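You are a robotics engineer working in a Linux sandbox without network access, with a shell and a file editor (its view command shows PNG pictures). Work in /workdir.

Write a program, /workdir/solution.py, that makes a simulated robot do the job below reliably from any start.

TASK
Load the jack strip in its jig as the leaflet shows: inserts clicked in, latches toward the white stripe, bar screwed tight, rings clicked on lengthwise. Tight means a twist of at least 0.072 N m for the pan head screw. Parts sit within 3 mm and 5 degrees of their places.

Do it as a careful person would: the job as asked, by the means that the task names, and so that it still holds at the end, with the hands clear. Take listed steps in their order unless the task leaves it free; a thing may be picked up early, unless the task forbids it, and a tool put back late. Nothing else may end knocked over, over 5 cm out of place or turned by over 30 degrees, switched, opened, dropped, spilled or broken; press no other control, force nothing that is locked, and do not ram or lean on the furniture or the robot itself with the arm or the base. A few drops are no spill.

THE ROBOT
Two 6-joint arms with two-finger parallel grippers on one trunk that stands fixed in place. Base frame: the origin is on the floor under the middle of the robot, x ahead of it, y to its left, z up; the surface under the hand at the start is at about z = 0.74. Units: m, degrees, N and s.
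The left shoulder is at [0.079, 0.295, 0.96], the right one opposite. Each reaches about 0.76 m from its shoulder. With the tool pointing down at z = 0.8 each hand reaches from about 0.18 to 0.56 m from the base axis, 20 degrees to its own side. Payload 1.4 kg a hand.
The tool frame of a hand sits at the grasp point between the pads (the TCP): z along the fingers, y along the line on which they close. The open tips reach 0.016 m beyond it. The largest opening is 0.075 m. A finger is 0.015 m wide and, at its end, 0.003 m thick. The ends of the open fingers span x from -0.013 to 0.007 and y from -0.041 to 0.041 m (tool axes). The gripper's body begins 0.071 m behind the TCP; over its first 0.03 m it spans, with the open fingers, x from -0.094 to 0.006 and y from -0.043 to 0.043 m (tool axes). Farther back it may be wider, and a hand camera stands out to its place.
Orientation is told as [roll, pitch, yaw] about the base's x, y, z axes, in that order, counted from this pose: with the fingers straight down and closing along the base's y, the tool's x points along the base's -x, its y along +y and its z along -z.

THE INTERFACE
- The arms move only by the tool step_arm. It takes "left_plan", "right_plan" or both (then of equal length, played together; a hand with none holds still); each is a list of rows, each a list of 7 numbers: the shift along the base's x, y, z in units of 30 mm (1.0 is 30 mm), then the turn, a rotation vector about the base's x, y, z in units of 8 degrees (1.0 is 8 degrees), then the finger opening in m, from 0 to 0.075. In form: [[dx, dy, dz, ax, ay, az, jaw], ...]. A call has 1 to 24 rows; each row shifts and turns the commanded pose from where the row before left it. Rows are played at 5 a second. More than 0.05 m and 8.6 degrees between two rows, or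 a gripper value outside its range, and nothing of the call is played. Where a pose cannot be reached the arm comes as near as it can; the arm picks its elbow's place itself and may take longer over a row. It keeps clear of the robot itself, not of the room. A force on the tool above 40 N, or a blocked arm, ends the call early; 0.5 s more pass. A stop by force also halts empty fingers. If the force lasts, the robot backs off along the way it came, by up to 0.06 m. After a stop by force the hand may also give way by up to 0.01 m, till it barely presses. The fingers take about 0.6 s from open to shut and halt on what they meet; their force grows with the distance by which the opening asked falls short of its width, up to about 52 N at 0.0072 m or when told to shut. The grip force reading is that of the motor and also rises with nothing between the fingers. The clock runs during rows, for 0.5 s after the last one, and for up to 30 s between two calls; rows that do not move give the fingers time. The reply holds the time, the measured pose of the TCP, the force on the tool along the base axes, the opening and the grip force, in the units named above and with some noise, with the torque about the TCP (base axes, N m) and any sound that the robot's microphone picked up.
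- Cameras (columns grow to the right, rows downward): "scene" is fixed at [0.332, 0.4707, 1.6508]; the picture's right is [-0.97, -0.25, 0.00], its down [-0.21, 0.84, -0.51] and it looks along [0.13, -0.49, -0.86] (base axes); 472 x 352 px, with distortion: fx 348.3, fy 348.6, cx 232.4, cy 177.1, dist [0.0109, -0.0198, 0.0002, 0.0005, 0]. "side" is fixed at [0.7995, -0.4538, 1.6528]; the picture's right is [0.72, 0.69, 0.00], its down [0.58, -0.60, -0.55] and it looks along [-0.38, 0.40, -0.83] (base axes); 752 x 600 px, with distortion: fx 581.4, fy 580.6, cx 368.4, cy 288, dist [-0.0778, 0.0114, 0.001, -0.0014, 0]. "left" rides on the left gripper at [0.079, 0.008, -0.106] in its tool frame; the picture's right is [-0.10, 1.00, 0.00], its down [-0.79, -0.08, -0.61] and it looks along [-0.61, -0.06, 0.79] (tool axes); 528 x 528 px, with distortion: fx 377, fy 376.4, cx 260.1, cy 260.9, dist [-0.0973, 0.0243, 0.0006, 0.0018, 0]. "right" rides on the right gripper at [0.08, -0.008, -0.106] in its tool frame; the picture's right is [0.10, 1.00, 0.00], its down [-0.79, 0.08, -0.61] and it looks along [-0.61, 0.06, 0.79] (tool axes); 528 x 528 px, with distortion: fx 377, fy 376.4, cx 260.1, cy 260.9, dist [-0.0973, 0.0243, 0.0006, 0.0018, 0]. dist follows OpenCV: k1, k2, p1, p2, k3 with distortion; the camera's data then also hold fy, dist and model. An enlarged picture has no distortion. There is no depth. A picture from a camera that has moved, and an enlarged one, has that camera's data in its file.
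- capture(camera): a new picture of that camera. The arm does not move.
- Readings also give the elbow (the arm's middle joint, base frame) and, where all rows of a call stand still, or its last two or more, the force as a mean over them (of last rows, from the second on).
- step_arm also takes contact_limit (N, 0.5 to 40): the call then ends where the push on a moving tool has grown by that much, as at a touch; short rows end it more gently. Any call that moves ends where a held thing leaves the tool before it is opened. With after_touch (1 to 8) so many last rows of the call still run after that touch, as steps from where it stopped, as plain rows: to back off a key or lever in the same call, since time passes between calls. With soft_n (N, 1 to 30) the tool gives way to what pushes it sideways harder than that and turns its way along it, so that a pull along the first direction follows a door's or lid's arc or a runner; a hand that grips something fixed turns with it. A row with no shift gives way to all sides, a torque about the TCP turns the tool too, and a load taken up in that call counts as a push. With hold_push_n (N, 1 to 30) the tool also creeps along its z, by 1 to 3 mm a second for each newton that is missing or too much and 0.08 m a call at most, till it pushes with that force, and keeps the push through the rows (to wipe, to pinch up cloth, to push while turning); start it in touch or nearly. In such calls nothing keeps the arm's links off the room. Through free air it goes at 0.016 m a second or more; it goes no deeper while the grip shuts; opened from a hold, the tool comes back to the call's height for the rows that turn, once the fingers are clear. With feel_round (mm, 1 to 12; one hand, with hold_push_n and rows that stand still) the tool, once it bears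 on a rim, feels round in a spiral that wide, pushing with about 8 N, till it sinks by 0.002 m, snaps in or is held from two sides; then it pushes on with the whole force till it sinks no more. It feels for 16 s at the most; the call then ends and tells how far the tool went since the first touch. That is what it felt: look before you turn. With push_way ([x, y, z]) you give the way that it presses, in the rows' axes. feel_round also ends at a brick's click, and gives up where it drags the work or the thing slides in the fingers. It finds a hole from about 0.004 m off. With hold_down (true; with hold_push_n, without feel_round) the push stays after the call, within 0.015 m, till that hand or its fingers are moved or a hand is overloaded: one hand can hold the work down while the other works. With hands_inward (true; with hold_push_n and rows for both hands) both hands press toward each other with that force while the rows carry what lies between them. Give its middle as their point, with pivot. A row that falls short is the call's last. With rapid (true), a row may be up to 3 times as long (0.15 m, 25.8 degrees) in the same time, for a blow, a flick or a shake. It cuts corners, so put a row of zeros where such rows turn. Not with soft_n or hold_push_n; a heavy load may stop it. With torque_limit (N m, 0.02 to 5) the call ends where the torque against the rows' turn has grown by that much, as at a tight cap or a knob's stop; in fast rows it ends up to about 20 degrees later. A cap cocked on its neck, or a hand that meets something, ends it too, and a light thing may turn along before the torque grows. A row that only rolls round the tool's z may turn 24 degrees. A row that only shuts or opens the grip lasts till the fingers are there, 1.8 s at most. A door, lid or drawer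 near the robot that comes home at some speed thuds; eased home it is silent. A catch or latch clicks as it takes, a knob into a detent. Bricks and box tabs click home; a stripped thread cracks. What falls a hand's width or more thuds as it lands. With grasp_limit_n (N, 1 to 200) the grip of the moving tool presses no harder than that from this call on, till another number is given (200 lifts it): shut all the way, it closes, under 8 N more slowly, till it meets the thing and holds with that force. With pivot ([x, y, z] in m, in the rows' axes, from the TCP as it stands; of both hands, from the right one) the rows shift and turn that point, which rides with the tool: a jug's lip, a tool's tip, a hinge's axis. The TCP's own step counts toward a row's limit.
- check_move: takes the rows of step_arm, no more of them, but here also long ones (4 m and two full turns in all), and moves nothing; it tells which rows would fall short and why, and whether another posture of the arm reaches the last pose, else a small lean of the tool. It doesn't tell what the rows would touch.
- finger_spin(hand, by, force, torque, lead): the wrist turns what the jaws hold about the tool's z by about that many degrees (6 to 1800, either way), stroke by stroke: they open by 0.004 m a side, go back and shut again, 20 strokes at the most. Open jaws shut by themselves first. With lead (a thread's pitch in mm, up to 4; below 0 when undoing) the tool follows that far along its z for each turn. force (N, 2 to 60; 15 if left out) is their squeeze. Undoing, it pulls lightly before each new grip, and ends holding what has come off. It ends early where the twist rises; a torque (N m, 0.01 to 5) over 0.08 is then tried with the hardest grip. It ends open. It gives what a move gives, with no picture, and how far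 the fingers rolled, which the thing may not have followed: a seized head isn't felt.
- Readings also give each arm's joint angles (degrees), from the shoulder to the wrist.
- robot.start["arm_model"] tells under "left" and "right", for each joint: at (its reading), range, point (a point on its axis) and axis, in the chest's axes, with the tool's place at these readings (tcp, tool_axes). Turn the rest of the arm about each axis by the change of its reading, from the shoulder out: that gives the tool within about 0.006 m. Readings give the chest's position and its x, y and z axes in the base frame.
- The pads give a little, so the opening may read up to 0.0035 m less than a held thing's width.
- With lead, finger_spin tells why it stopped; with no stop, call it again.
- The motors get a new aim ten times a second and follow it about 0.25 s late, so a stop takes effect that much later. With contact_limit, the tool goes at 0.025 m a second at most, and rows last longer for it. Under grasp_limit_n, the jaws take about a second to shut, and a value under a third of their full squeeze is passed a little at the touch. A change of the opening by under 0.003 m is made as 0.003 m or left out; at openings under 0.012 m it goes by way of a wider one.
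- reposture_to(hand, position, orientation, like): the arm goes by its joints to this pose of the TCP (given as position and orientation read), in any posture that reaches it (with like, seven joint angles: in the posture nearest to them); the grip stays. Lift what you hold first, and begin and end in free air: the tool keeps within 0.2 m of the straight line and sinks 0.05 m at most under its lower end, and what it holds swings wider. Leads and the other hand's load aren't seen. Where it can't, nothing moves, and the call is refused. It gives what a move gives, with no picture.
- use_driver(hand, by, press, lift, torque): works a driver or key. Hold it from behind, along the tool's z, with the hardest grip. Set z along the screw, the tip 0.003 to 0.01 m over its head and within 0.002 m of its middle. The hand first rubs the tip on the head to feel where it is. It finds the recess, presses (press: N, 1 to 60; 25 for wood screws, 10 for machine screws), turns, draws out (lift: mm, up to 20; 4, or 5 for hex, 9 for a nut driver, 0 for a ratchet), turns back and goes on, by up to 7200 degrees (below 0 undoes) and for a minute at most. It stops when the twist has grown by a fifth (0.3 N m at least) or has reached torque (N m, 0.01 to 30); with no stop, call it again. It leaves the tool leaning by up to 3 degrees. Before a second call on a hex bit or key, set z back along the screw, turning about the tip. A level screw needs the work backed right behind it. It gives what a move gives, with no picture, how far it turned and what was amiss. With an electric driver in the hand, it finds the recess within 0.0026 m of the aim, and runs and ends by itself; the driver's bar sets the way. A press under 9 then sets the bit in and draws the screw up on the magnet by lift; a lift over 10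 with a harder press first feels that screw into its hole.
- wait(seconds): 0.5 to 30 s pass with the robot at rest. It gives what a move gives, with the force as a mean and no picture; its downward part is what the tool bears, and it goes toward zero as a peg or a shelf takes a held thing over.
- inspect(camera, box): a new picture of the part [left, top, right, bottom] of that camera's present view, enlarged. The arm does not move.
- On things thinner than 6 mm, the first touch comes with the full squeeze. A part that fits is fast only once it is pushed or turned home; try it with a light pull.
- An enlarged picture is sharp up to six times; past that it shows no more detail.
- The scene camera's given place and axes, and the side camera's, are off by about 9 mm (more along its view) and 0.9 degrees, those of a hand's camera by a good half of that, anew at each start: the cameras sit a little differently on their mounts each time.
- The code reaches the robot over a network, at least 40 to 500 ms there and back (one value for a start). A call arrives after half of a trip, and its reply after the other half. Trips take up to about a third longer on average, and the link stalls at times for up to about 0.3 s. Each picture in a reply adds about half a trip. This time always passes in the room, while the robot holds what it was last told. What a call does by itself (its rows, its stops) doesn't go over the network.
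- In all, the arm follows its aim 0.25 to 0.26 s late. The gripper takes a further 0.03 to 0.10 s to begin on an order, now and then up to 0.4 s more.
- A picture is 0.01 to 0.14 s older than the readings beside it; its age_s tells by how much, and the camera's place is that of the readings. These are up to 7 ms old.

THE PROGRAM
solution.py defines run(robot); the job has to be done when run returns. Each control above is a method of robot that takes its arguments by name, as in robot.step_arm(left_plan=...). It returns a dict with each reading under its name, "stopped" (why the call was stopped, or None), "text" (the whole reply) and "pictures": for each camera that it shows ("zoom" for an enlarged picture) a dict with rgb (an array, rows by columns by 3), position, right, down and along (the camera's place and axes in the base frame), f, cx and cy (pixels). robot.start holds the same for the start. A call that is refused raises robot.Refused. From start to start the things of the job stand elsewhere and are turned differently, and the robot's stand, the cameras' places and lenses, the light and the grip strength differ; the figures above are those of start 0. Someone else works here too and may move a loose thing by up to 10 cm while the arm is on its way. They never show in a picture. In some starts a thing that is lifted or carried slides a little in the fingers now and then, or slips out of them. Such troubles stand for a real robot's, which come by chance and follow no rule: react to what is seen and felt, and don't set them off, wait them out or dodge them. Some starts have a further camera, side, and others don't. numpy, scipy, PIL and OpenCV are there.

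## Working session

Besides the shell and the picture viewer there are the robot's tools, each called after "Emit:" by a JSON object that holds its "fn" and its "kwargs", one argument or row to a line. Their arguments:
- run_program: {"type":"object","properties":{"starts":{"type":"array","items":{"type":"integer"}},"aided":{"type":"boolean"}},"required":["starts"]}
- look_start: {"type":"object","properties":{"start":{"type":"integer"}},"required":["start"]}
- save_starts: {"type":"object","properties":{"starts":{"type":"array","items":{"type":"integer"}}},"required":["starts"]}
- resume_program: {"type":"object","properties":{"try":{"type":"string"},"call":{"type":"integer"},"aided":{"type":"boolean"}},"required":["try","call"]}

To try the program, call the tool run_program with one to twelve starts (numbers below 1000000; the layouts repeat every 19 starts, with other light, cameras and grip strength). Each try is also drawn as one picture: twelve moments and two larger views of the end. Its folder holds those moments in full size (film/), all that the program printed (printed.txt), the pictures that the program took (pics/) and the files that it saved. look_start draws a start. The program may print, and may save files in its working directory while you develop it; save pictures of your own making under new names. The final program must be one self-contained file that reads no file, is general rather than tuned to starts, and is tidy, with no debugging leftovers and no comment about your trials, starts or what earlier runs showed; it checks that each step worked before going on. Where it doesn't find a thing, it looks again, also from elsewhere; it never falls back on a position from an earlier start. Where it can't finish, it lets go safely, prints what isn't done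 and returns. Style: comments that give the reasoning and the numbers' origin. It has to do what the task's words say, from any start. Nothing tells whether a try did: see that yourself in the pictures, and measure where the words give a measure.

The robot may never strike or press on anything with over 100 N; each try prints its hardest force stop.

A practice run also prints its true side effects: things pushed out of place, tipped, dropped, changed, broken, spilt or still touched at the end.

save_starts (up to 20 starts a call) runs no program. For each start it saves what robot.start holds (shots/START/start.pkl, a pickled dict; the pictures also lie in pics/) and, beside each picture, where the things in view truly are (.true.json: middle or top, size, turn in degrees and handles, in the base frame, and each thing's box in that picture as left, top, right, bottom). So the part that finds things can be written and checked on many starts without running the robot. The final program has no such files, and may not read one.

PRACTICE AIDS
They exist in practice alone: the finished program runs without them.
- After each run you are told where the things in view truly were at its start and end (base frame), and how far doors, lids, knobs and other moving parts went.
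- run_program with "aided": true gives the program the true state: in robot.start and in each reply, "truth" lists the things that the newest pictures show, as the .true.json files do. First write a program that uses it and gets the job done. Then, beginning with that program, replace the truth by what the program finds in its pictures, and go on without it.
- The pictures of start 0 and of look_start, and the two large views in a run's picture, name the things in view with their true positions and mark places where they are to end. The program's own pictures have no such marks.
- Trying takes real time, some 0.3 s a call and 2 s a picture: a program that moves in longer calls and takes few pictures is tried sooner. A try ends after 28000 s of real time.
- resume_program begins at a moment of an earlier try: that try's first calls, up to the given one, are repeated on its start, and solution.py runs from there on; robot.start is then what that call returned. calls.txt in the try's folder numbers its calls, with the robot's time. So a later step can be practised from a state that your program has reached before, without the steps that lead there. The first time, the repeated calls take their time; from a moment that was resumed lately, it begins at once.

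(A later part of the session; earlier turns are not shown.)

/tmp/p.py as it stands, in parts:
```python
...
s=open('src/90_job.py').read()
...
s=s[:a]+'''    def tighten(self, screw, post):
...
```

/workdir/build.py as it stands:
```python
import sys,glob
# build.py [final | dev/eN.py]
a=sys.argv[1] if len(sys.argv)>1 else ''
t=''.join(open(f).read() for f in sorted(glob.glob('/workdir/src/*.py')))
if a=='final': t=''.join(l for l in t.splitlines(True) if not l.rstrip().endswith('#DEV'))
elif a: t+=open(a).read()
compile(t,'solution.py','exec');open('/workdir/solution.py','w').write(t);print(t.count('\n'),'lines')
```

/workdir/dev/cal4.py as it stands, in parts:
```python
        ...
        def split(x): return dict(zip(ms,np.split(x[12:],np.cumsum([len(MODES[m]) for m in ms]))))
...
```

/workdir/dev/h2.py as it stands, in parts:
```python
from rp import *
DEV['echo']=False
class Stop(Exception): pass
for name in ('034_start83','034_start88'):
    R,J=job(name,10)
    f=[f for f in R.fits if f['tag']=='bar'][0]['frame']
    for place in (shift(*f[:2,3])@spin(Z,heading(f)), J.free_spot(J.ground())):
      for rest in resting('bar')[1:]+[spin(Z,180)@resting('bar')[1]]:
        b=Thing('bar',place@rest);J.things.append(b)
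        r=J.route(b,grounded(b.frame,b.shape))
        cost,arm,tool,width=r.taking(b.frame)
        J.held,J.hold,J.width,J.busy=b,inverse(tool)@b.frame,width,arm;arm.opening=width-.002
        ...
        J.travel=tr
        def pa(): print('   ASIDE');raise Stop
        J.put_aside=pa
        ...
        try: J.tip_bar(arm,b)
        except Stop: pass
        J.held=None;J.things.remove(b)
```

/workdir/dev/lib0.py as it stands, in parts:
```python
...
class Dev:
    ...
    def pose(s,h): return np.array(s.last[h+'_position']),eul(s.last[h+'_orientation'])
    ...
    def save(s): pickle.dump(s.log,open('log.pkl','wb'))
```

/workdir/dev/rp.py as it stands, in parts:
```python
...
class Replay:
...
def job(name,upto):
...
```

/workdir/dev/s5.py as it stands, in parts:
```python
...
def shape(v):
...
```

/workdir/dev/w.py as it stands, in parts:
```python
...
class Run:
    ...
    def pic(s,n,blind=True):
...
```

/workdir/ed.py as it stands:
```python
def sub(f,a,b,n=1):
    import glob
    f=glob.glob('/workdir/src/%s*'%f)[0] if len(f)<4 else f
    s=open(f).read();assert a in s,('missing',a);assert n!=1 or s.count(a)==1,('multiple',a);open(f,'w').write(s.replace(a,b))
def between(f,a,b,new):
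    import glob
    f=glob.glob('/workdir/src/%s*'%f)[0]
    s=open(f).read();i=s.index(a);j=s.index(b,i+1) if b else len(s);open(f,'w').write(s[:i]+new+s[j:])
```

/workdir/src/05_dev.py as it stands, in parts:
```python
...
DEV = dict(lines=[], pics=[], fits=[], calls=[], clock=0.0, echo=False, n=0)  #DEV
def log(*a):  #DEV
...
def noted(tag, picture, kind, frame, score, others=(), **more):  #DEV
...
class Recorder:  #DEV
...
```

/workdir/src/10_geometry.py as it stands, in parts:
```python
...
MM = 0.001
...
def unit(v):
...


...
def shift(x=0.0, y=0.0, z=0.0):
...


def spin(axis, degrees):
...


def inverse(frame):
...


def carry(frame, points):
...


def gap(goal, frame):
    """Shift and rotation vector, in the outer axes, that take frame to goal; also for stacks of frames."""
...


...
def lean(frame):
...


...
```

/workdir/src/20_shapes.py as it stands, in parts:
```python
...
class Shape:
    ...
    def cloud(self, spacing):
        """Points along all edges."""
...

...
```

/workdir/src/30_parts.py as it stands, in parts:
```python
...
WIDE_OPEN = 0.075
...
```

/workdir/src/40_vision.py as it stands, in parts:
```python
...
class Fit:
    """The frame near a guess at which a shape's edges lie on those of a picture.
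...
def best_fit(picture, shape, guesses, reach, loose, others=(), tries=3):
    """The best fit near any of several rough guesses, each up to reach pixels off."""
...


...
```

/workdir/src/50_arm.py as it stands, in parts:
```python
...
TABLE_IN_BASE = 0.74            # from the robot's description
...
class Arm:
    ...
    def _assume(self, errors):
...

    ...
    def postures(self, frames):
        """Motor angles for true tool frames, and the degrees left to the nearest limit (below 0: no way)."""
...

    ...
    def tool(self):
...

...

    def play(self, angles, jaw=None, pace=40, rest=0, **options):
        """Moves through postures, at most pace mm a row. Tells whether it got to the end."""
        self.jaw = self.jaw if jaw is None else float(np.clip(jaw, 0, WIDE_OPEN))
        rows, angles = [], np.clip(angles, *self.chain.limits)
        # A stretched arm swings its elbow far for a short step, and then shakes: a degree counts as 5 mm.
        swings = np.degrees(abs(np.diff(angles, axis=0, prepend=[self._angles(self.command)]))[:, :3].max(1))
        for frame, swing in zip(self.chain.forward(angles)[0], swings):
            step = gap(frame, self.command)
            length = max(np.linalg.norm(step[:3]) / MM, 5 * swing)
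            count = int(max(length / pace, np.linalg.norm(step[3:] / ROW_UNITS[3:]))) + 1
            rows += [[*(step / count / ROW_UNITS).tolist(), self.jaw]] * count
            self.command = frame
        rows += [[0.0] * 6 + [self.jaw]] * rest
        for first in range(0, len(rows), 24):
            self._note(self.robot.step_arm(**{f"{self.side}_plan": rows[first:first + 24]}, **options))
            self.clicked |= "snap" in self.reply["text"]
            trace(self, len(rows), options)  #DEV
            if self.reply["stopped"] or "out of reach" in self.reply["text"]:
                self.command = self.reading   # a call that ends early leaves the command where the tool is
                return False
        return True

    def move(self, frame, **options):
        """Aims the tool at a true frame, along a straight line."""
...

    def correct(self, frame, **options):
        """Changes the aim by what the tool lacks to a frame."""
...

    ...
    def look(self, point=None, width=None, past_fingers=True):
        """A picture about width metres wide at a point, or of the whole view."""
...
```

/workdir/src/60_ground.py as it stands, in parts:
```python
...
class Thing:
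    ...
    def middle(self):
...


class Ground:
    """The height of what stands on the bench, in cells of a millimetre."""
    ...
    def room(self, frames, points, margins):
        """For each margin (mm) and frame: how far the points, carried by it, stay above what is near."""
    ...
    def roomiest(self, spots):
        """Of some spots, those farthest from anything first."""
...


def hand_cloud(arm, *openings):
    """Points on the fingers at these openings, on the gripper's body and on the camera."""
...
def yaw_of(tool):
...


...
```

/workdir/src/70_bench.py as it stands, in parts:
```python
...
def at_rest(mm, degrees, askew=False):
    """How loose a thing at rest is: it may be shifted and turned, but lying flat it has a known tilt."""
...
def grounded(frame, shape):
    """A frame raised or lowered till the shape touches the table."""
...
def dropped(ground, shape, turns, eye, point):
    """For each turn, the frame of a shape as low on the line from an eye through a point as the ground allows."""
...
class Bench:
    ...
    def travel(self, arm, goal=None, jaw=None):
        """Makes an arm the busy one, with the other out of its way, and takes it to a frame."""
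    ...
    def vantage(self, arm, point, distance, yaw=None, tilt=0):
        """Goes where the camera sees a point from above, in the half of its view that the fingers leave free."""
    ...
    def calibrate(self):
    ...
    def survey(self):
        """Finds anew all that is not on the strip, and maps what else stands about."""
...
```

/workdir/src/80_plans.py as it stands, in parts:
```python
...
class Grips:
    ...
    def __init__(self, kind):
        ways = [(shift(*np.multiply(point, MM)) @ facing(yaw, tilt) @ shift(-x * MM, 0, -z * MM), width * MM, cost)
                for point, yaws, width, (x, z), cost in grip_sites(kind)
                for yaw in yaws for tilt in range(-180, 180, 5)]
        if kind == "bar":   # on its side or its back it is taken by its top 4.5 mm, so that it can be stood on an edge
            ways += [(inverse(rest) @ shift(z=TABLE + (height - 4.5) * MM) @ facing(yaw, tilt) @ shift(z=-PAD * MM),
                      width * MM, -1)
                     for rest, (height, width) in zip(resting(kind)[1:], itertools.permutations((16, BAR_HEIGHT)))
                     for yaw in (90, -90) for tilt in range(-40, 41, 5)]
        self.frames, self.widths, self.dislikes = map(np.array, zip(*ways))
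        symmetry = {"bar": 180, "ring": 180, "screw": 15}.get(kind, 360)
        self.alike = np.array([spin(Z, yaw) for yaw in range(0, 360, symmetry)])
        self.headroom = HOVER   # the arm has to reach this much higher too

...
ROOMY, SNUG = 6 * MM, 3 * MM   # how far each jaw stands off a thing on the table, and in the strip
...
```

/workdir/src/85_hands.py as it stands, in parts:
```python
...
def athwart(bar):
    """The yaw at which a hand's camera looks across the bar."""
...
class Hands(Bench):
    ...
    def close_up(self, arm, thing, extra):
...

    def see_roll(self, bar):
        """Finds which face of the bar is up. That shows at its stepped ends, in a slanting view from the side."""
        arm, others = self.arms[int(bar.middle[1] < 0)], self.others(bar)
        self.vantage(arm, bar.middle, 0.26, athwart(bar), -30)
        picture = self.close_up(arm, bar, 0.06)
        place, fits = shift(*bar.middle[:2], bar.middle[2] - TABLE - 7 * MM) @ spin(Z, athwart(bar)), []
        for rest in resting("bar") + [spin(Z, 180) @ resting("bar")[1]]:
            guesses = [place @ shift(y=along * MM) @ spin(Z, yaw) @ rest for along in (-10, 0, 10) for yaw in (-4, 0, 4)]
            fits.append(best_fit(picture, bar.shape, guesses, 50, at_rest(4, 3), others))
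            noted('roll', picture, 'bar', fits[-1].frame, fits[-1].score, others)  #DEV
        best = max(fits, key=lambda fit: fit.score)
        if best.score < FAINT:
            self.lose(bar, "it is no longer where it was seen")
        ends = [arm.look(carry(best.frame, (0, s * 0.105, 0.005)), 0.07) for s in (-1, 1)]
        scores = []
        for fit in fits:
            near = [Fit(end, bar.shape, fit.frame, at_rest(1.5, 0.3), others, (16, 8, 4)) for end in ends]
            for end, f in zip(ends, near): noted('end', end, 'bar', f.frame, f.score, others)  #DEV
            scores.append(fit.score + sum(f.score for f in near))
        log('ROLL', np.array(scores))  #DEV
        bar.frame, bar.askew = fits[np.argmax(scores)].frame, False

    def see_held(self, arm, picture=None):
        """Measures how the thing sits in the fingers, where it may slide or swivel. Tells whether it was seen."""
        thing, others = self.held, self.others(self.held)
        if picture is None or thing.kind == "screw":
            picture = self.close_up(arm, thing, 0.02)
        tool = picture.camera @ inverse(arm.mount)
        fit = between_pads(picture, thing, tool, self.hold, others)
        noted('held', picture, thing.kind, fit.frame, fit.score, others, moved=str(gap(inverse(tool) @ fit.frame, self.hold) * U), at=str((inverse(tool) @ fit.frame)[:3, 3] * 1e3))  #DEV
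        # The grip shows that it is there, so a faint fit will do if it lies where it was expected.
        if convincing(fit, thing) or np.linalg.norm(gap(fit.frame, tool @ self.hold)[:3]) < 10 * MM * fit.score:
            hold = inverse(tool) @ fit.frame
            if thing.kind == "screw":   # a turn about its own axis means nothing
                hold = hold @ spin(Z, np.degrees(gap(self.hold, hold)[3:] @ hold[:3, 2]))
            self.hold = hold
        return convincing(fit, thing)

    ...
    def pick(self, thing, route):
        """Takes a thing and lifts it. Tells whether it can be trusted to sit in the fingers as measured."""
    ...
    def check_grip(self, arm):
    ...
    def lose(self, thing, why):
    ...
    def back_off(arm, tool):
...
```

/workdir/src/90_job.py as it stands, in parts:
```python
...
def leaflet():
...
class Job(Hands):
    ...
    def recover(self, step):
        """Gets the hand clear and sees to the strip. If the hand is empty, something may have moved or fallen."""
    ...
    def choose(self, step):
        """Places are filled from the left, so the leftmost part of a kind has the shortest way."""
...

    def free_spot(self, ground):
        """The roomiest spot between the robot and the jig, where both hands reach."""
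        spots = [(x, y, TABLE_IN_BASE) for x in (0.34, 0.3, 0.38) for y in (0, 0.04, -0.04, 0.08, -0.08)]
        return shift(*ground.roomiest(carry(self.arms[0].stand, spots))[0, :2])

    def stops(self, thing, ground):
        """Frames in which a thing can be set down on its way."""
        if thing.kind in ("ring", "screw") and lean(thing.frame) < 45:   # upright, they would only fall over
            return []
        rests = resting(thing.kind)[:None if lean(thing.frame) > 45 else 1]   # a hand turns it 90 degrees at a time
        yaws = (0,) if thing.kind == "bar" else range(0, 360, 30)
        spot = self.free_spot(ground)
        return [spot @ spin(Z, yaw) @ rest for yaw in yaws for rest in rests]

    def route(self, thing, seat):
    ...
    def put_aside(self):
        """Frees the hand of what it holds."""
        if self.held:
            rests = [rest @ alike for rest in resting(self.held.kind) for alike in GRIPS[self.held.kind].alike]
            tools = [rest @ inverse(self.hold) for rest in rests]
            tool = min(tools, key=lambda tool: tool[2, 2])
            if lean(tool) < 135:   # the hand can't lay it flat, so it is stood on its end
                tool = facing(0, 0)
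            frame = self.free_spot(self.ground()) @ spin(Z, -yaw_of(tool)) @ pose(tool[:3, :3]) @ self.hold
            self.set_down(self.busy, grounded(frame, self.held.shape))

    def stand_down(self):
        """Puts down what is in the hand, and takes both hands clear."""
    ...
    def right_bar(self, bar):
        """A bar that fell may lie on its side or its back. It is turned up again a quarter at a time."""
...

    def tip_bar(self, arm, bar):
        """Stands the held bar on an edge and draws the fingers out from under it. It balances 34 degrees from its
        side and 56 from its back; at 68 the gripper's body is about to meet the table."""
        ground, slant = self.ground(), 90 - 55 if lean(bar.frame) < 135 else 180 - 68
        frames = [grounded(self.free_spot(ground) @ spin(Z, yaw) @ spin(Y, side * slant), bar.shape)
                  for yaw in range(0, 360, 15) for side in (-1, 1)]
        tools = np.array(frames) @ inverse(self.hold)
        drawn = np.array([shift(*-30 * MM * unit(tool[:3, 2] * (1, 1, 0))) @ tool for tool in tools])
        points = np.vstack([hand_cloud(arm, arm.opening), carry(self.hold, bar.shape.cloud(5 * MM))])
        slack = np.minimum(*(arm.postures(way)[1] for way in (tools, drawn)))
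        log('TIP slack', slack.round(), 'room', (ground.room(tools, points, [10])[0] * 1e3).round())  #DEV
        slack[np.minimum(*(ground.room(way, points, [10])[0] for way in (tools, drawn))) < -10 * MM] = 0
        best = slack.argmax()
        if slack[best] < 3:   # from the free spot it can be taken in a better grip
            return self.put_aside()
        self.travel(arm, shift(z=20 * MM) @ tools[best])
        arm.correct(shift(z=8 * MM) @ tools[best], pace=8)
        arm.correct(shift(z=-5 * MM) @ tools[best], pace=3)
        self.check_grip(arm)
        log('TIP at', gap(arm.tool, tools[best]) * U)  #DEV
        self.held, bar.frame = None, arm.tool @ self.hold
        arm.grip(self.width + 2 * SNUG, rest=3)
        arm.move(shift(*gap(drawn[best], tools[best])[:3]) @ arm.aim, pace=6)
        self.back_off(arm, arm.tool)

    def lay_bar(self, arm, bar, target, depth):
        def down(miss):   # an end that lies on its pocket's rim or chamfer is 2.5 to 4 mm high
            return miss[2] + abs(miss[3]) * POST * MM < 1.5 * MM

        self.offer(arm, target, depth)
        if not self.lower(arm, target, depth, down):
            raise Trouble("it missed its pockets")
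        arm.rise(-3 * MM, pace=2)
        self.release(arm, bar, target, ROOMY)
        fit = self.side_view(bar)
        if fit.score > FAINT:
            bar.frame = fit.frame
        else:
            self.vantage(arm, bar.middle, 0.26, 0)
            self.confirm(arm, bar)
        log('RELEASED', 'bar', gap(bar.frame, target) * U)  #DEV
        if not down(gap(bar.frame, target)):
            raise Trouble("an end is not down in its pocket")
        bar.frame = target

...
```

View /workdir/pics/m.png

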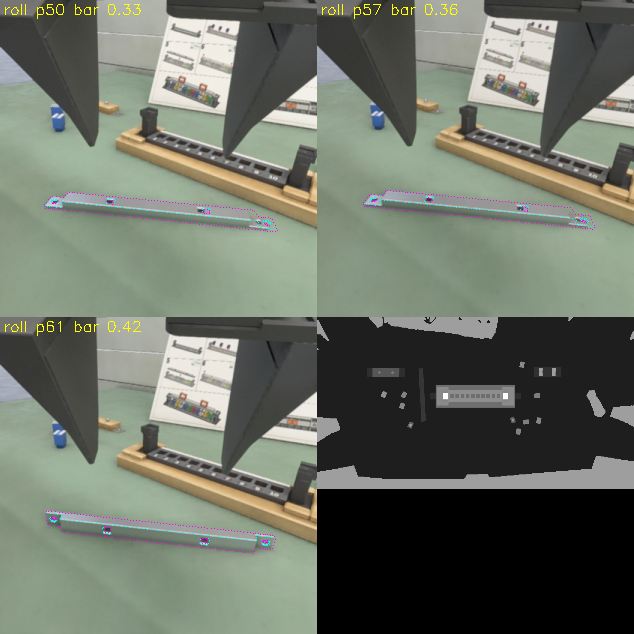

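```bash
cd /workdir && grep -h "out of reach" runs/037_start*/log.txt | cut -c150-500; cat > p_.py <<'E'
from ed import sub, between
between('85','    def see_roll(self, bar):','    def see_held(self','''    def see_roll(self, bar):
        """Finds which face of the bar is up, and whether an end lies on something. Its stepped ends tell that,
        in one view from above and a slanting one from the side."""
        arm, others, yaw = self.arms[int(bar.middle[1] < 0)], self.others(bar), athwart(bar)
        rolls = [[spin(Z, yaw) @ spin(X, pitch) @ spin(Y, roll) for pitch in range(-9, 10, 3)]
                 for roll in range(0, 360, 90)]
        ground, scores = Ground(others), []
        for tilt in (0, -20):
            self.vantage(arm, bar.middle, 0.26, yaw, tilt)
            picture = self.close_up(arm, bar, 0.06)
            fits = [best_fit(picture, bar.shape, dropped(ground, bar.shape, turns, picture.eye, bar.middle), 60,
                             at_rest(4, 3), others) for turns in rolls]
            for fit in fits: noted('roll', picture, 'bar', fit.frame, fit.score, others)  #DEV
            scores.append([fit.score for fit in fits])
            bar.frame = fits[np.argmax(scores[-1])].frame
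            for side in (-1, 1):
                end = arm.look(carry(bar.frame, (0, side * 0.105, 0.005)), 0.07)
                scores.append([Fit(end, bar.shape, fit.frame, at_rest(1.5, 0.3), others, (16, 8, 4)).score
                               for fit in fits])
        log('ROLL', np.mean(scores, 0), ' '.join(map(str, np.array(scores))))  #DEV
        scores = np.mean(scores, 0)
        if scores.max() < 0.3:
            self.lose(bar, "it is no longer where it was seen")
        bar.frame = fits[scores.argmax()].frame

''')
between('90','    def tip_bar(self, arm, bar):','    def lay_bar(self','''    def tip_bar(self, arm, bar):
        """Stands the held bar on an edge and draws the fingers out from under it. It balances 34 degrees from its
        side and 56 from its back; at 68 the gripper's body is about to meet the table."""
        ground, slant = self.ground(), 90 - 55 if lean(bar.frame) < 135 else 180 - 68
        tools = np.array([grounded(spot @ spin(Z, yaw) @ spin(Y, side * slant), bar.shape) @ inverse(self.hold)
                          for spot in self.free_spots(ground) for yaw in range(0, 360, 15) for side in (-1, 1)])
        drawn = np.array([shift(*-25 * MM * unit(tool[:3, 2] * (1, 1, 0))) @ tool for tool in tools])
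        points = np.vstack([hand_cloud(arm, arm.opening), carry(self.hold, bar.shape.cloud(5 * MM))])
        slack = np.minimum(arm.postures(tools)[1], arm.postures(drawn)[1]).clip(0, 20)
        slack *= ground.room(tools, points, [20])[0] > -10 * MM
        best = slack.argmax()
        log('TIP slack', slack[best], (slack > 3).sum(), best)  #DEV
        if slack[best] < 3:   # from the free spot it can be taken in a better grip
            return self.put_aside()
        self.travel(arm, shift(z=20 * MM) @ tools[best])
        arm.correct(shift(z=8 * MM) @ tools[best], pace=8)
        arm.correct(shift(z=-5 * MM) @ tools[best], pace=3)
        self.check_grip(arm)
        log('TIP at', gap(arm.tool, tools[best]) * U)  #DEV
        # The jaws open on the way: the table then drags at the bar's edge, and that trips it the right way.
        arm.move(shift(*gap(drawn[best], tools[best])[:3]) @ arm.aim, pace=4, jaw=self.width + 2 * SNUG, jaw_after=2)
        self.held, bar.frame = None, tools[best] @ self.hold
        self.back_off(arm, arm.tool)

''')
between('90','    def free_spot(self, ground):','    def stops(self','''    def free_spots(self, ground):
        """Spots between the robot and the jig, where both hands reach; the roomiest first."""
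        spots = [(x, y, TABLE_IN_BASE) for x in (0.34, 0.3, 0.38) for y in (0, 0.04, -0.04, 0.08, -0.08)]
        return [shift(*spot[:2]) for spot in ground.roomiest(carry(self.arms[0].stand, spots))]

''')
sub('90','spot = self.free_spot(ground)\n','spot = self.free_spots(ground)[0]\n')
sub('90','''            frame = self.free_spot(self.ground()) @ spin(Z, -yaw_of(tool)) @ pose(tool[:3, :3]) @ self.hold
''','''            yaw = -90 * self.busy.outward if self.held.kind == "bar" else 0   # the bar only fits alongside the jig
            frame = self.free_spots(self.ground())[0] @ spin(Z, yaw - yaw_of(tool)) @ pose(tool[:3, :3]) @ self.hold
''')
sub('50','''    def play(self, angles, jaw=None, pace=40, rest=0, **options):
        """Moves through postures, at most pace mm a row. Tells whether it got to the end."""
        self.jaw = self.jaw if jaw is None else float(np.clip(jaw, 0, WIDE_OPEN))
''','''    def play(self, angles, jaw=None, jaw_after=0, pace=40, rest=0, **options):
        """Moves through postures, at most pace mm a row; a new opening holds after so many rows.
        Tells whether it got to the end."""
        old_jaw, self.jaw = self.jaw, self.jaw if jaw is None else float(np.clip(jaw, 0, WIDE_OPEN))
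''')
sub('50','''        for first in range(0, len(rows), 24):''','''        rows[:jaw_after] = [row[:6] + [old_jaw] for row in rows[:jaw_after]]
        for first in range(0, len(rows), 24):''')
sub('80','top 4.5 mm','top 4 mm'); sub('80','(height - 4.5)','(height - 4)')
E
python3 p_.py && rm p_.py && cat > dev/e26.py <<'E'


def run(robot):
    robot = Recorder(robot); job = Job(robot)
    step = next(s for s in leaflet() if s.kind == 'bar')
    def bar(): return job.choose(step)
    def lie():
        b = bar(); log('LIE')
        m = b.shape.middle
        flip = shift(*m) @ spin(Y, 180) @ shift(*-m)
        b.frame = b.frame @ flip
        real, real2 = job.spot, job.spot_bar
        def wrap(f):
            def g(arm, thing):
                thing.frame = thing.frame @ flip
                ok = f(arm, thing)
                thing.frame = thing.frame @ flip
                return ok
            return g
        job.spot, job.spot_bar, job.see_held = wrap(real), wrap(real2), lambda arm, picture=None: True
        try:
            job.pick(b, job.route(b, grounded(b.frame, b.shape)))
        finally:
            del job.spot, job.spot_bar, job.see_held
        job.tip_bar(job.busy, b)
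    try:
        job.calibrate(); job.survey()
        for what in 'sFRFR':
            try:
                log('DO', what)
                if what == 's': job.see_roll(bar())
                if what == 'F':
                    for _ in range(4):
                        if lean(bar().frame) > 135: break
                        lie(); job.see_roll(bar())
                if what == 'R': job.right_bar(bar())
            except job.mishaps as trouble:
                log('TROUBLE', trouble); print(what, trouble); job.recover(step)
            robot.save()
    except Exception as trouble:
        import traceback; traceback.print_exc(file=__import__('sys').stdout)
    robot.save(); job.stand_down(); robot.save()
E
python3 build.py dev/e26.py; cd dev; sed -i 's/J.free_spot(J.ground())/J.free_spots(J.ground())[0]/' h2.py; time timeout 550 python3 h2.py | head -12
cat > h4.py <<'E'
from rp import *
import time
# replay see_roll's fitting on the recorded pictures of run 037
for name in ('037_start12','037_start2'):
    R=Run(name);fs=[f for f in R.fits if f['tag']=='roll']
    for k in range(0,len(fs),4):
        f=max(fs[k:k+4],key=lambda f:f['score']);p=R.pic(f['pic']);others=[Thing(*o) for o in f['others']];b=Thing('bar',f['frame']);t=time.time()
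        g=Ground(others);yaw=athwart(b)
        fits=[best_fit(p,b.shape,dropped(g,b.shape,[spin(Z,yaw)@spin(X,pi)@spin(Y,r) for pi in range(-9,10,3)],p.eye,b.middle),60,at_rest(4,3),others) for r in range(0,360,90)]
        print(name,f['pic'],np.array([x['score'] for x in fs[k:k+4]]),np.array([x.score for x in fits]),'pitch',np.array([np.degrees(x.frame[2,1]) for x in fits]),round(time.time()-t))
E
timeout 400 python3 h4.py
```

```text
out of reach, approached as far as the arm can: row 7 (row 7: the arm would meet the robot's body; short by 0.004 m and 0.0 degrees)"]
 hand out of reach, approached as far as the arm can: row 1 (row 1: the arm would meet the robot's body; short by 0.008 m and 0.0 degrees)"]
ut of reach, approached as far as the arm can: row 6 (row 6: the arm would meet the robot's body; short by 0.004 m and 0.0 degrees)"]
ft hand out of reach, approached as far as the arm can: row 1 (row 1: the arm would meet the robot's body; short by 0.008 m and 0.0 degrees)"]
t of reach, approached as far as the arm can: row 6 (row 6: the arm would meet the robot's body; short by 0.005 m and 0.0 degrees)"]
t hand out of reach, approached as far as the arm can: row 1 (row 1: the arm would meet the robot's body; short by 0.007 m and 0.0 degrees)"]
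2455 lines
034_start83 lean 90 cost -1.0 left 0.0108 [ 0. -6.] tips 12.0
   tip tool [-55.   0. -30.] [-172.23    3.77   12.48] bar axis [ 0.87 -0.5   0.  ] slack [30.62]
034_start83 lean 180 cost -1.0 left 0.016 [ 0. -6.] tips 6.8
   tip tool [  68.    0. -105.] [-189.62   -4.85    7.96] bar axis [-0.26 -0.97 -0.  ] slack [30.82]
034_start83 lean 90 cost -1.0 left 0.0108 [ 0. -6.] tips 12.0
   tip tool [ 55.   0. -90.] [-192.15   -7.73   12.48] bar axis [0. 1. 0.] slack [40.42]
034_start83 lean 90 cost -1.0 left 0.0108 [  0. -90.] tips 12.0
   tip tool [ 55.   0. -90.] [-192.15   -7.73   12.48] bar axis [-0.  1.  0.] slack [40.42]
034_start83 lean 180 cost -1.0 left 0.016 [  0. -90.] tips 6.8
   tip tool [ 68.  -0. -90.] [-189.99   -7.73    7.96] bar axis [ 0.  1. -0.] slack [28.75]
034_start83 lean 90 cost -1.0 left 0.0108 [  0. -90.] tips 12.0
   tip tool [-55.   0. -30.] [-172.23    3.77   12.48] bar axis [ 0.87 -0.5  -0.  ] slack [30.62]
037_start12 42 [0.65 0.49 0.55 0.43] [0.64 0.39 0.54 0.36] pitch [-0.04  0.12 -0.01 -2.77] 1
037_start12 46 [0.58 0.5  0.53 0.5 ] [0.65 0.49 0.57 0.51] pitch [3.92 0.21 5.36 2.82] 1
037_start12 50 [0.56 0.49 0.51 0.36] [0.58 0.32 0.53 0.31] pitch [-3.31 -0.11 -2.87 -0.11] 1
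037_start12 60 [0.55 0.48 0.51 0.36] [0.59 0.34 0.54 0.32] pitch [-3.4  -2.64 -2.88 -0.05] 1
037_start12 69 [0.54 0.41 0.51 0.36] [0.59 0.33 0.54 0.32] pitch [-3.39 -0.07 -2.86 -0.09] 1
037_start2 46 [0.64 0.47 0.53 0.36] [0.64 0.37 0.53 0.38] pitch [0.05 0.11 0.03 0.02] 1
037_start2 50 [0.33 0.24 0.29 0.25] [0.47 0.31 0.39 0.26] pitch [0.05 0.01 0.   0.06] 1
037_start2 57 [0.36 0.24 0.29 0.24] [0.47 0.27 0.39 0.26] pitch [ 0.01 -0.02  0.01  0.06] 1
037_start2 61 [0.31 0.33 0.32 0.42] [0.29 0.33 0.36 0.43] pitch [ 0.01 -0.01  0.01  0.16] 1
037_start2 67 [0.5  0.39 0.41 0.3 ] [0.49 0.37 0.41 0.35] pitch [-0.02  0.01  0.02 -2.88] 1
real	0m6.478s
user	0m6.303s
sys	0m0.176s
```

```bash
cd /workdir && cat > p_.py <<'E'
from ed import sub, between
sub('90','''        slack = np.minimum(arm.postures(tools)[1], arm.postures(drawn)[1]).clip(0, 20)
        slack *= ground.room(tools, points, [20])[0] > -10 * MM
''','''        slack = np.minimum(arm.postures(tools)[1], arm.postures(drawn)[1]).clip(0, 20)
        wrists = (inverse(arm.stand) @ drawn @ shift(z=-0.2))[:, :2, 3]   # they meet the trunk 0.21 m from its axis
        slack *= (np.linalg.norm(wrists, axis=1) > 0.24) & (ground.room(tools, points, [20])[0] > -10 * MM)
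''')
E
python3 p_.py && rm p_.py && python3 build.py dev/e26.py; cd dev; timeout 550 python3 h2.py
```

```text
2456 lines
034_start83 lean 90 cost -1.0 left 0.0108 [ 0. -6.] tips 12.0
   tip tool [-55.   0. -30.] [-172.23    3.77   12.48] bar axis [ 0.87 -0.5   0.  ] slack [30.62]
034_start83 lean 180 cost -1.0 left 0.016 [ 0. -6.] tips 6.8
   tip tool [-68.  -0.  -0.] [-218.87    3.62    7.96] bar axis [ 1. -0.  0.] slack [28.82]
034_start83 lean 90 cost -1.0 left 0.0108 [ 0. -6.] tips 12.0
   tip tool [  55.    0. -150.] [-185.74  -36.23   12.48] bar axis [0.87 0.5  0.  ] slack [25.62]
034_start83 lean 90 cost -1.0 left 0.0108 [  0. -90.] tips 12.0
   tip tool [  55.    0. -150.] [-185.74  -36.23   12.48] bar axis [0.87 0.5  0.  ] slack [25.62]
034_start83 lean 180 cost -1.0 left 0.016 [  0. -90.] tips 6.8
   tip tool [-68.   0.   0.] [-218.87    3.62    7.96] bar axis [-1.  0.  0.] slack [28.82]
034_start83 lean 90 cost -1.0 left 0.0108 [  0. -90.] tips 12.0
   tip tool [-55.   0. -30.] [-172.23    3.77   12.48] bar axis [ 0.87 -0.5  -0.  ] slack [30.62]
034_start88 lean 90 cost -0.9 left 0.0108 [-5.  1.] tips 11.9
   tip tool [  55.   -3. -139.] [-163.42  -28.6    12.45] bar axis [ 0.71  0.71 -0.  ] slack [30.84]
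034_start88 lean 180 cost -0.9 left 0.016 [-5.  1.] tips 6.7
   tip tool [-68.  -2. -25.] [-190.95   11.11    7.94] bar axis [-0.87  0.5  -0.  ] slack [20.22]
034_start88 lean 90 cost -0.9 left 0.0108 [-5.  1.] tips 11.9
   tip tool [-55.  -3. -41.] [-186.9    11.17   12.45] bar axis [ 0.71 -0.71  0.  ] slack [34.18]
034_start88 lean 90 cost -1.0 left 0.0108 [  0. -90.] tips 12.0
   tip tool [  55.    0. -165.] [-198.24  -66.34   12.48] bar axis [0.97 0.26 0.  ] slack [16.71]
034_start88 lean 180 cost -1.0 left 0.016 [  0. -90.] tips 6.8
   tip tool [-68.   0. -15.] [-192.4    11.57    7.96] bar axis [-0.97  0.26  0.  ] slack [22.22]
034_start88 lean 90 cost -1.0 left 0.0108 [  0. -90.] tips 12.0
   tip tool [-55.   0. -45.] [-185.88   10.22   12.48] bar axis [ 0.71 -0.71 -0.  ] slack [25.71]
```

Emit:
{"fn": "run_program", "kwargs": {
  "starts": [96,2,7,15],
  "aided": true
}}

```text
start 96: the program ran to its end; ended at 455 s after 241 calls; force stops 0; side effects: none; picture: runs/038_start96/film.png
truly, at the start (base frame, m): cable support bar middle [0.518, 0.201, 0.746], turned 3.0 degrees; blue data jack middle [0.475, 0.277, 0.755], turned -111.0 degrees; yellow phone jack middle [0.374, -0.161, 0.755], turned -98.0 degrees; white coax coupler middle [0.403, 0.245, 0.757], turned -115.0 degrees; blue data jack middle [0.411, -0.19, 0.755], turned 4.0 degrees; green fiber coupler middle [0.415, -0.238, 0.756], turned -100.0 degrees; red alarm jack middle [0.516, 0.27, 0.755], turned 59.0 degrees; blue data jack middle [0.517, 0.343, 0.755], turned -114.0 degrees; white coax coupler middle [0.419, -0.14, 0.757], turned -69.0 degrees; yellow phone jack middle [0.511, -0.232, 0.755], turned 4.0 degrees; green fiber coupler middle [0.627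, -0.174, 0.756], turned -97.0 degrees; pan head screw middle [0.6, 0.36, 0.757], turned -90.0 degrees; orange cable ring middle [0.6, -0.245, 0.762], turned 0.0 degrees; orange cable ring middle [0.6, -0.295, 0.762], turned 0.0 degrees; cross screwdriver middle [0.527, -0.436, 0.755], turned 23.0 degrees
truly, at the end (base frame, m): cable support bar middle [0.321, 0.004, 0.746], turned -90.0 degrees; blue data jack middle [0.475, 0.277, 0.755], turned -111.0 degrees; yellow phone jack middle [0.374, -0.161, 0.755], turned -98.0 degrees; white coax coupler middle [0.403, 0.245, 0.757], turned -115.0 degrees; blue data jack middle [0.411, -0.19, 0.755], turned 4.0 degrees; green fiber coupler middle [0.415, -0.238, 0.756], turned -100.0 degrees; red alarm jack middle [0.516, 0.27, 0.755], turned 59.0 degrees; blue data jack middle [0.517, 0.343, 0.755], turned -114.0 degrees; white coax coupler middle [0.419, -0.14, 0.757], turned -69.0 degrees; yellow phone jack middle [0.511, -0.232, 0.755], turned 4.0 degrees; green fiber coupler middle [0.627, -0.174, 0.756], turned -97.0 degrees; pan head screw middle [0.6, 0.36, 0.757], turned -90.0 degrees; orange cable ring middle [0.6, -0.245, 0.762], turned 0.0 degrees; orange cable ring middle [0.6, -0.295, 0.762], turned 0.0 degrees; cross screwdriver middle [0.527, -0.436, 0.755], turned 23.0 degrees
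F it is no longer where it was seen

start 2: the program ran to its end; ended at 567 s after 253 calls; force stops 0; side effects: none; picture: runs/038_start2/film.png
truly, at the start (base frame, m): cable support bar middle [0.519, 0.194, 0.746], turned 16.0 degrees; blue data jack middle [0.452, 0.286, 0.755], turned -56.0 degrees; yellow phone jack middle [0.437, -0.252, 0.755], turned -42.0 degrees; white coax coupler middle [0.536, 0.346, 0.757], turned -77.0 degrees; blue data jack middle [0.495, -0.26, 0.755], turned 11.0 degrees; green fiber coupler middle [0.341, -0.252, 0.756], turned -112.0 degrees; red alarm jack middle [0.507, 0.267, 0.755], turned 71.0 degrees; blue data jack middle [0.489, 0.345, 0.755], turned -136.0 degrees; white coax coupler middle [0.609, -0.145, 0.757], turned -90.0 degrees; yellow phone jack middle [0.466, -0.348, 0.755], turned -8.0 degrees; green fiber coupler middle [0.548, -0.199, 0.756], turned -106.0 degrees; pan head screw middle [0.6, 0.36, 0.757], turned -90.0 degrees; orange cable ring middle [0.6, -0.245, 0.762], turned 0.0 degrees; pan head screw middle [0.6, 0.31, 0.757], turned -90.0 degrees; orange cable ring middle [0.6, -0.295, 0.762], turned 0.0 degrees; cross screwdriver middle [0.584, -0.434, 0.755], turned -20.0 degrees
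truly, at the end (base frame, m): cable support bar middle [0.308, 0.072, 0.746], turned -90.0 degrees; blue data jack middle [0.452, 0.286, 0.755], turned -56.0 degrees; yellow phone jack middle [0.437, -0.252, 0.755], turned -42.0 degrees; white coax coupler middle [0.536, 0.346, 0.757], turned -77.0 degrees; blue data jack middle [0.495, -0.26, 0.755], turned 11.0 degrees; green fiber coupler middle [0.341, -0.252, 0.756], turned -112.0 degrees; red alarm jack middle [0.507, 0.267, 0.755], turned 71.0 degrees; blue data jack middle [0.489, 0.345, 0.755], turned -136.0 degrees; white coax coupler middle [0.609, -0.145, 0.757], turned -90.0 degrees; yellow phone jack middle [0.466, -0.348, 0.755], turned -8.0 degrees; green fiber coupler middle [0.548, -0.199, 0.756], turned -106.0 degrees; pan head screw middle [0.6, 0.36, 0.757], turned -90.0 degrees; orange cable ring middle [0.6, -0.245, 0.762], turned 0.0 degrees; pan head screw middle [0.6, 0.31, 0.757], turned -90.0 degrees; orange cable ring middle [0.6, -0.295, 0.762], turned 0.0 degrees; cross screwdriver middle [0.584, -0.434, 0.755], turned -20.0 degrees
F it is no longer where it was seen

start 7: the program ran to its end; ended at 705 s after 348 calls; force stops 0; side effects: none; picture: runs/038_start7/film.png
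truly, at the start (base frame, m): cable support bar middle [0.518, 0.228, 0.746], turned -6.0 degrees; blue data jack middle [0.404, 0.278, 0.755], turned -77.0 degrees; yellow phone jack middle [0.424, -0.221, 0.755], turned -89.0 degrees; white coax coupler middle [0.468, 0.374, 0.757], turned -93.0 degrees; blue data jack middle [0.342, -0.274, 0.755], turned 4.0 degrees; green fiber coupler middle [0.412, -0.359, 0.756], turned -107.0 degrees; red alarm jack middle [0.536, 0.284, 0.755], turned 110.0 degrees; blue data jack middle [0.415, 0.354, 0.755], turned -76.0 degrees; white coax coupler middle [0.536, -0.221, 0.757], turned -56.0 degrees; yellow phone jack middle [0.492, -0.253, 0.755], turned 20.0 degrees; green fiber coupler middle [0.657, -0.201, 0.756], turned -102.0 degrees; orange cable ring middle [0.6, -0.245, 0.762], turned 0.0 degrees; pan head screw middle [0.6, 0.31, 0.757], turned -90.0 degrees; orange cable ring middle [0.6, -0.295, 0.762], turned 0.0 degrees; jack strip middle [0.505, 0.0, 0.784], turned -90.0 degrees; cross screwdriver middle [0.651, -0.432, 0.755], turned 19.0 degrees
truly, at the end (base frame, m): cable support bar middle [0.325, -0.007, 0.746], turned -90.0 degrees; blue data jack middle [0.404, 0.278, 0.755], turned -77.0 degrees; yellow phone jack middle [0.424, -0.221, 0.755], turned -89.0 degrees; white coax coupler middle [0.468, 0.374, 0.757], turned -93.0 degrees; blue data jack middle [0.342, -0.274, 0.755], turned 4.0 degrees; green fiber coupler middle [0.412, -0.359, 0.756], turned -107.0 degrees; red alarm jack middle [0.536, 0.284, 0.755], turned 110.0 degrees; blue data jack middle [0.415, 0.354, 0.755], turned -76.0 degrees; white coax coupler middle [0.536, -0.221, 0.757], turned -56.0 degrees; yellow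 phone jack middle [0.492, -0.253, 0.755], turned 20.0 degrees; green fiber coupler middle [0.657, -0.201, 0.756], turned -102.0 degrees; orange cable ring middle [0.6, -0.245, 0.762], turned 0.0 degrees; pan head screw middle [0.6, 0.31, 0.757], turned -90.0 degrees; orange cable ring middle [0.6, -0.295, 0.762], turned 0.0 degrees

start 15: the program ran to its end; ended at 355 s after 144 calls; force stops 0; side effects: none; picture: runs/038_start15/film.png
truly, at the start (base frame, m): cable support bar middle [0.571, 0.192, 0.746], turned -18.0 degrees; blue data jack middle [0.363, 0.266, 0.755], turned -94.0 degrees; yellow phone jack middle [0.465, -0.193, 0.755], turned -67.0 degrees; white coax coupler middle [0.519, 0.377, 0.757], turned -88.0 degrees; blue data jack middle [0.387, -0.155, 0.755], turned 33.0 degrees; green fiber coupler middle [0.356, -0.276, 0.756], turned -100.0 degrees; red alarm jack middle [0.467, 0.27, 0.755], turned 54.0 degrees; blue data jack middle [0.502, 0.337, 0.755], turned -123.0 degrees; white coax coupler middle [0.55, -0.198, 0.757], turned -90.0 degrees; yellow phone jack middle [0.434, -0.366, 0.755], turned -28.0 degrees; green fiber coupler middle [0.539, -0.299, 0.756], turned -124.0 degrees; pan head screw middle [0.6, 0.36, 0.757], turned -90.0 degrees; orange cable ring middle [0.6, -0.245, 0.762], turned 0.0 degrees; orange cable ring middle [0.6, -0.295, 0.762], turned 0.0 degrees; cross screwdriver middle [0.667, -0.421, 0.755], turned -22.0 degrees
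truly, at the end (base frame, m): 
F the left arm was stopped on its way
R it is no longer where it was seen
```

```bash
cd /workdir; for s in 96 2 7 15; do echo == $s; python3 - <<E
import re
L=open('/workdir/runs/038_start$s/log.txt').read().split('\n')
last=''
for l in L:
    if 'TRUE cable' in l: last=l.split('bar')[1]
    if any(k in l for k in (' DO ','ROLL','TIP','TROUBLE','out of reach','LIE')):
        l=re.sub(r' +',' ',l); l=re.sub(r'mv .*hand out','out',l)
        if 'ROLL' in l: l=l[:l.index(']')+1]
        print(l[:150],'|',last)
E
done
```

```text
== 96
 170.1 c81 DO s |  [0.518, 0.201, 0.746] 3.00 0
 179.0 c89 ROLL [0.54 0.42 0.38 0.4 ] |  [0.518, 0.201, 0.746] 3.00 0
 179.0 c89 DO F |  [0.518, 0.201, 0.746] 3.00 0
 179.0 c89 LIE |  [0.518, 0.201, 0.746] 3.00 0
 191.6 c94 TROUBLE it is no longer where it was seen |  [0.463, 0.189, 0.746] 3.00 0
 211.1 c105 DO R |  [0.463, 0.189, 0.746] 3.00 0
 222.5 c114 ROLL [0.55 0.44 0.37 0.43] |  [0.463, 0.189, 0.746] 3.00 0
 222.5 c114 DO F |  [0.463, 0.189, 0.746] 3.00 0
 222.5 c114 LIE |  [0.463, 0.189, 0.746] 3.00 0
 240.6 c123 TIP slack 0.00 0 0 |  [0.463, 0.19, 0.767] 3.00 0
 278.7 c142 ROLL [0.56 0.43 0.38 0.4 ] |  [0.323, 0.004, 0.746] -90.00 0
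 278.7 c142 LIE |  [0.323, 0.004, 0.746] -90.00 0
 309.2 c156 TIP slack 0.00 0 0 |  [0.323, 0.004, 0.768] -90.00 0
 330.1 c172 ROLL [0.56 0.44 0.38 0.38] |  [0.321, 0.005, 0.746] -89.00 0
 330.1 c172 LIE |  [0.321, 0.005, 0.746] -89.00 0
 348.6 c182 TIP slack 0.00 0 0 |  [0.322, 0.005, 0.765] -89.00 0
 369.8 c198 ROLL [0.57 0.44 0.38 0.43] |  [0.322, 0.006, 0.746] -90.00 0
 369.8 c198 LIE |  [0.322, 0.006, 0.746] -90.00 0
 387.8 c207 TIP slack 0.00 0 0 |  [0.323, 0.006, 0.765] -90.00 0
 417.8 c225 ROLL [0.57 0.43 0.38 0.4 ] |  [0.321, 0.004, 0.746] -90.00 0
 417.8 c225 DO R |  [0.321, 0.004, 0.746] -90.00 0
 439.4 c236 ROLL [0.56 0.43 0.38 0.38] |  [0.321, 0.004, 0.746] -90.00 0
== 2
 190.6 c81 DO s |  [0.519, 0.194, 0.746] 16.00 0
 200.6 c89 ROLL [0.55 0.43 0.37 0.41] |  [0.519, 0.194, 0.746] 16.00 0
 200.6 c89 DO F |  [0.519, 0.194, 0.746] 16.00 0
 200.6 c89 LIE |  [0.519, 0.194, 0.746] 16.00 0
 221.6 c98 TIP slack 0.00 0 0 |  [0.518, 0.196, 0.765] 16.00 0
 263.3 c117 ROLL [0.51 0.39 0.34 0.28] |  [0.359, -0.001, 0.746] -90.00 0
 263.3 c117 LIE |  [0.359, -0.001, 0.746] -90.00 0
 295.3 c129 TIP slack 0.00 0 0 |  [0.358, -0.001, 0.767] -90.00 0
 329.0 c147 ROLL [0.51 0.38 0.34 0.28] |  [0.36, -0.004, 0.746] -90.00 0
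 329.0 c147 LIE |  [0.36, -0.004, 0.746] -90.00 0
 361.3 c159 TIP slack 0.00 0 0 |  [0.359, -0.004, 0.767] -90.00 0
 394.9 c177 ROLL [0.51 0.39 0.34 0.28] |  [0.36, -0.003, 0.746] -90.00 0
 394.9 c177 LIE |  [0.36, -0.003, 0.746] -90.00 0
 426.9 c189 TIP slack 0.00 0 0 |  [0.359, -0.003, 0.766] -90.00 0
 460.5 c207 ROLL [0.51 0.39 0.34 0.36] |  [0.359, -0.002, 0.746] -90.00 0
 460.5 c207 DO R |  [0.359, -0.002, 0.746] -90.00 0
 484.8 c218 ROLL [0.56 0.44 0.39 0.43] |  [0.359, -0.002, 0.746] -90.00 0
 484.8 c218 DO F |  [0.359, -0.002, 0.746] -90.00 0
 484.8 c218 LIE |  [0.359, -0.002, 0.746] -90.00 0
 498.5 c223 TROUBLE it is no longer where it was seen |  [0.308, 0.072, 0.746] -90.00 0
 528.5 c237 DO R |  [0.308, 0.072, 0.746] -90.00 0
 549.9 c248 ROLL [0.57 0.45 0.4 0.43] |  [0.308, 0.072, 0.746] -90.00 0
== 7
 174.5 c77 DO s |  [0.518, 0.228, 0.746] -6.00 0
 190.2 c86 ROLL [0.49 0.39 0.32 0.38] |  [0.518, 0.228, 0.746] -6.00 0
 190.2 c86 DO F |  [0.518, 0.228, 0.746] -6.00 0
 190.2 c86 LIE |  [0.518, 0.228, 0.746] -6.00 0
 209.1 c95 TIP slack 0.00 0 0 |  [0.516, 0.227, 0.766] -6.00 0
 246.4 c114 ROLL [0.57 0.45 0.4 0.4 ] |  [0.323, -0.006, 0.746] -90.00 0
 246.4 c114 LIE |  [0.323, -0.006, 0.746] -90.00 0
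 275.4 c126 TIP slack 0.00 0 0 |  [0.324, -0.006, 0.767] -90.00 0
 306.4 c144 ROLL [0.57 0.44 0.4 0.43] |  [0.326, -0.008, 0.746] -90.00 0
 306.4 c144 LIE |  [0.326, -0.008, 0.746] -90.00 0
 336.2 c157 TIP slack 0.00 0 0 |  [0.325, -0.007, 0.769] -90.00 0
 366.9 c175 ROLL [0.57 0.44 0.4 0.4 ] |  [0.325, -0.007, 0.746] -90.00 0
 366.9 c175 LIE |  [0.325, -0.007, 0.746] -90.00 0
 396.0 c187 TIP slack 0.00 0 0 |  [0.325, -0.006, 0.767] -90.00 0
 426.5 c205 ROLL [0.57 0.45 0.4 0.39] |  [0.326, -0.006, 0.746] -90.00 0
 426.5 c205 DO R |  [0.326, -0.006, 0.746] -90.00 0
 437.4 c213 ROLL [0.57 0.45 0.4 0.44] |  [0.326, -0.006, 0.746] -90.00 0
 437.4 c213 DO F |  [0.326, -0.006, 0.746] -90.00 0
 437.4 c213 LIE |  [0.326, -0.006, 0.746] -90.00 0
 466.4 c225 TIP slack 0.00 0 0 |  [0.326, -0.006, 0.765] -90.00 0
 496.8 c243 ROLL [0.57 0.44 0.4 0.39] |  [0.326, -0.007, 0.746] -90.00 0
 496.8 c243 LIE |  [0.326, -0.007, 0.746] -90.00 0
 525.7 c255 TIP slack 0.00 0 0 |  [0.326, -0.007, 0.767] -90.00 0
 556.0 c273 ROLL [0.57 0.45 0.4 0.39] |  [0.326, -0.007, 0.752] -90.00 0
 556.0 c273 LIE |  [0.326, -0.007, 0.752] -90.00 0
 585.2 c285 TIP slack 0.00 0 0 |  [0.326, -0.007, 0.766] -90.00 0
 615.3 c303 ROLL [0.57 0.44 0.4 0.39] |  [0.326, -0.007, 0.766] -90.00 0
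 615.3 c303 LIE |  [0.326, -0.007, 0.766] -90.00 0
 644.8 c316 TIP slack 0.00 0 0 |  [0.325, -0.006, 0.766] -90.00 0
 675.9 c334 ROLL [0.57 0.43 0.4 0.39] |  [0.326, -0.007, 0.752] -90.00 1
 675.9 c334 DO R |  [0.326, -0.007, 0.752] -90.00 1
 686.4 c342 ROLL [0.57 0.45 0.4 0.39] |  [0.326, -0.007, 0.752] -90.00 1
== 15
 205.6 c81 DO s |  [0.571, 0.192, 0.746] -18.00 0
 222.9 c90 ROLL [0.5 0.34 0.35 0.29] |  [0.571, 0.192, 0.746] -18.00 0
 222.9 c90 DO F |  [0.571, 0.192, 0.746] -18.00 0
 222.9 c90 LIE |  [0.571, 0.192, 0.746] -18.00 0
 245.6 c99 TIP slack 8.51 1 717 |  [0.57, 0.193, 0.764] -18.00 1
 263.0 c102 out of reach, approached as far as the arm can: row 23 (row 23: the arm would meet the robot's body; short by 0.003 m and 0.0 degrees)", ' |  [0.375, -0.086, 0.784] -121.00 66
 263.0 c102 TROUBLE the left arm was stopped on its way |  [0.375, -0.086, 0.784] -121.00 66
 276.5 c110 DO R |  [0.389, 0.163, 0.908] -50.00 10
 295.0 c119 ROLL [0.08 0.08 0.08 0.08] |  [0.571, 0.252, 0.869] 45.00 4
 295.0 c119 TROUBLE it is no longer where it was seen |  [0.571, 0.252, 0.869] 45.00 4
 324.3 c131 DO F |  [0.571, 0.252, 0.869] 45.00 4
 324.3 c131 DO R |  [0.571, 0.252, 0.869] 45.00 4
 336.1 c139 ROLL [0.4 0.29 0.38 0.31] |  [0.571, 0.252, 0.869] 45.00 4
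```

```bash
cd /workdir && grep " c99 \| c10[0-2] " runs/038_start15/log.txt | cut -c1-330; cd dev; cat > h5.py <<'E'
from w import *
from rp import Replay,tilt
def state(name):
    c='/tmp/st_%s.pkl'%name;R=Run(name);J=Job(Replay(R))
    if not os.path.exists(c):
        J.calibrate();J.survey();pickle.dump(([a.errors for a in J.arms],[(t.kind,t.frame) for t in J.things[1:]],J.clutter),open(c,'wb'))
        J=Job(Replay(R))
    E,T,J.clutter=pickle.load(open(c,'rb'))
    for a,e in zip(J.arms,E): a._assume(e)
    J.things+=[Thing(*t) for t in T]
    return J
if __name__=='__main__':
    J=state(sys.argv[1]);print(sys.argv[1],'ok')
E
for s in 96 2 7 15; do (timeout 500 python3 h5.py 038_start$s 2>&1 | tail -2) & done; wait
```

```text
 245.6 c99   TRUE cable support bar [0.57, 0.193, 0.764] -18.00 1
 245.6 c99   mv l 5 [ 60.4 193.6  15.1] lag [-0.1 -0.6 -3.5 -0.   0.3 -0.1] F [ 6.  -2.  -3.1] T [-0.04, -0.02, 0.03] jaw 15.40 50.90   
 245.6 c99 TIP slack 8.51 1 717
 245.6 c99 travel left height 148.17
 251.8 c100   TRUE cable support bar [0.562, 0.035, 0.864] -65.00 26
 251.8 c100   mv l 79 [ 47.8  38.9 113. ] lag [189.2 113.4 106.  -10.2  46.4  48.6] F [ 4.4 -2.7 -1.5] T [-0.05, 0.06, -0.02] jaw 15.40 51.00   
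 257.5 c101   TRUE cable support bar [0.372, -0.083, 0.898] -121.00 66
 257.5 c101   mv l 79 [-144.3  -74.4  138. ] lag [ -0.4  -0.6 129.7   0.8   1.1  -0.1] F [-1.6  3.5  0.9] T [0.05, 0.07, 0.0] jaw 15.40 50.60   
 263.0 c102   TRUE cable support bar [0.375, -0.086, 0.784] -121.00 66
 263.0 c102   mv l 79 [-142.1  -78.5   23.3] lag [ 1.2 -4.1 15.1  0.5  0.9 -0. ] F [-0.7 -0.2  8. ] T [0.07, 0.11, 0.02] jaw 15.40 51.00   ["left hand out of reach, approached as far as the arm can: row 23 (row 23: the arm would meet the robot's body; short by 0.003 m and 0.0 degrees)", 'the left forearm leant on something, up t
 263.0 c102 TROUBLE the left arm was stopped on its way
038_start7 ok
038_start15 ok
038_start96 ok
038_start2 ok
```

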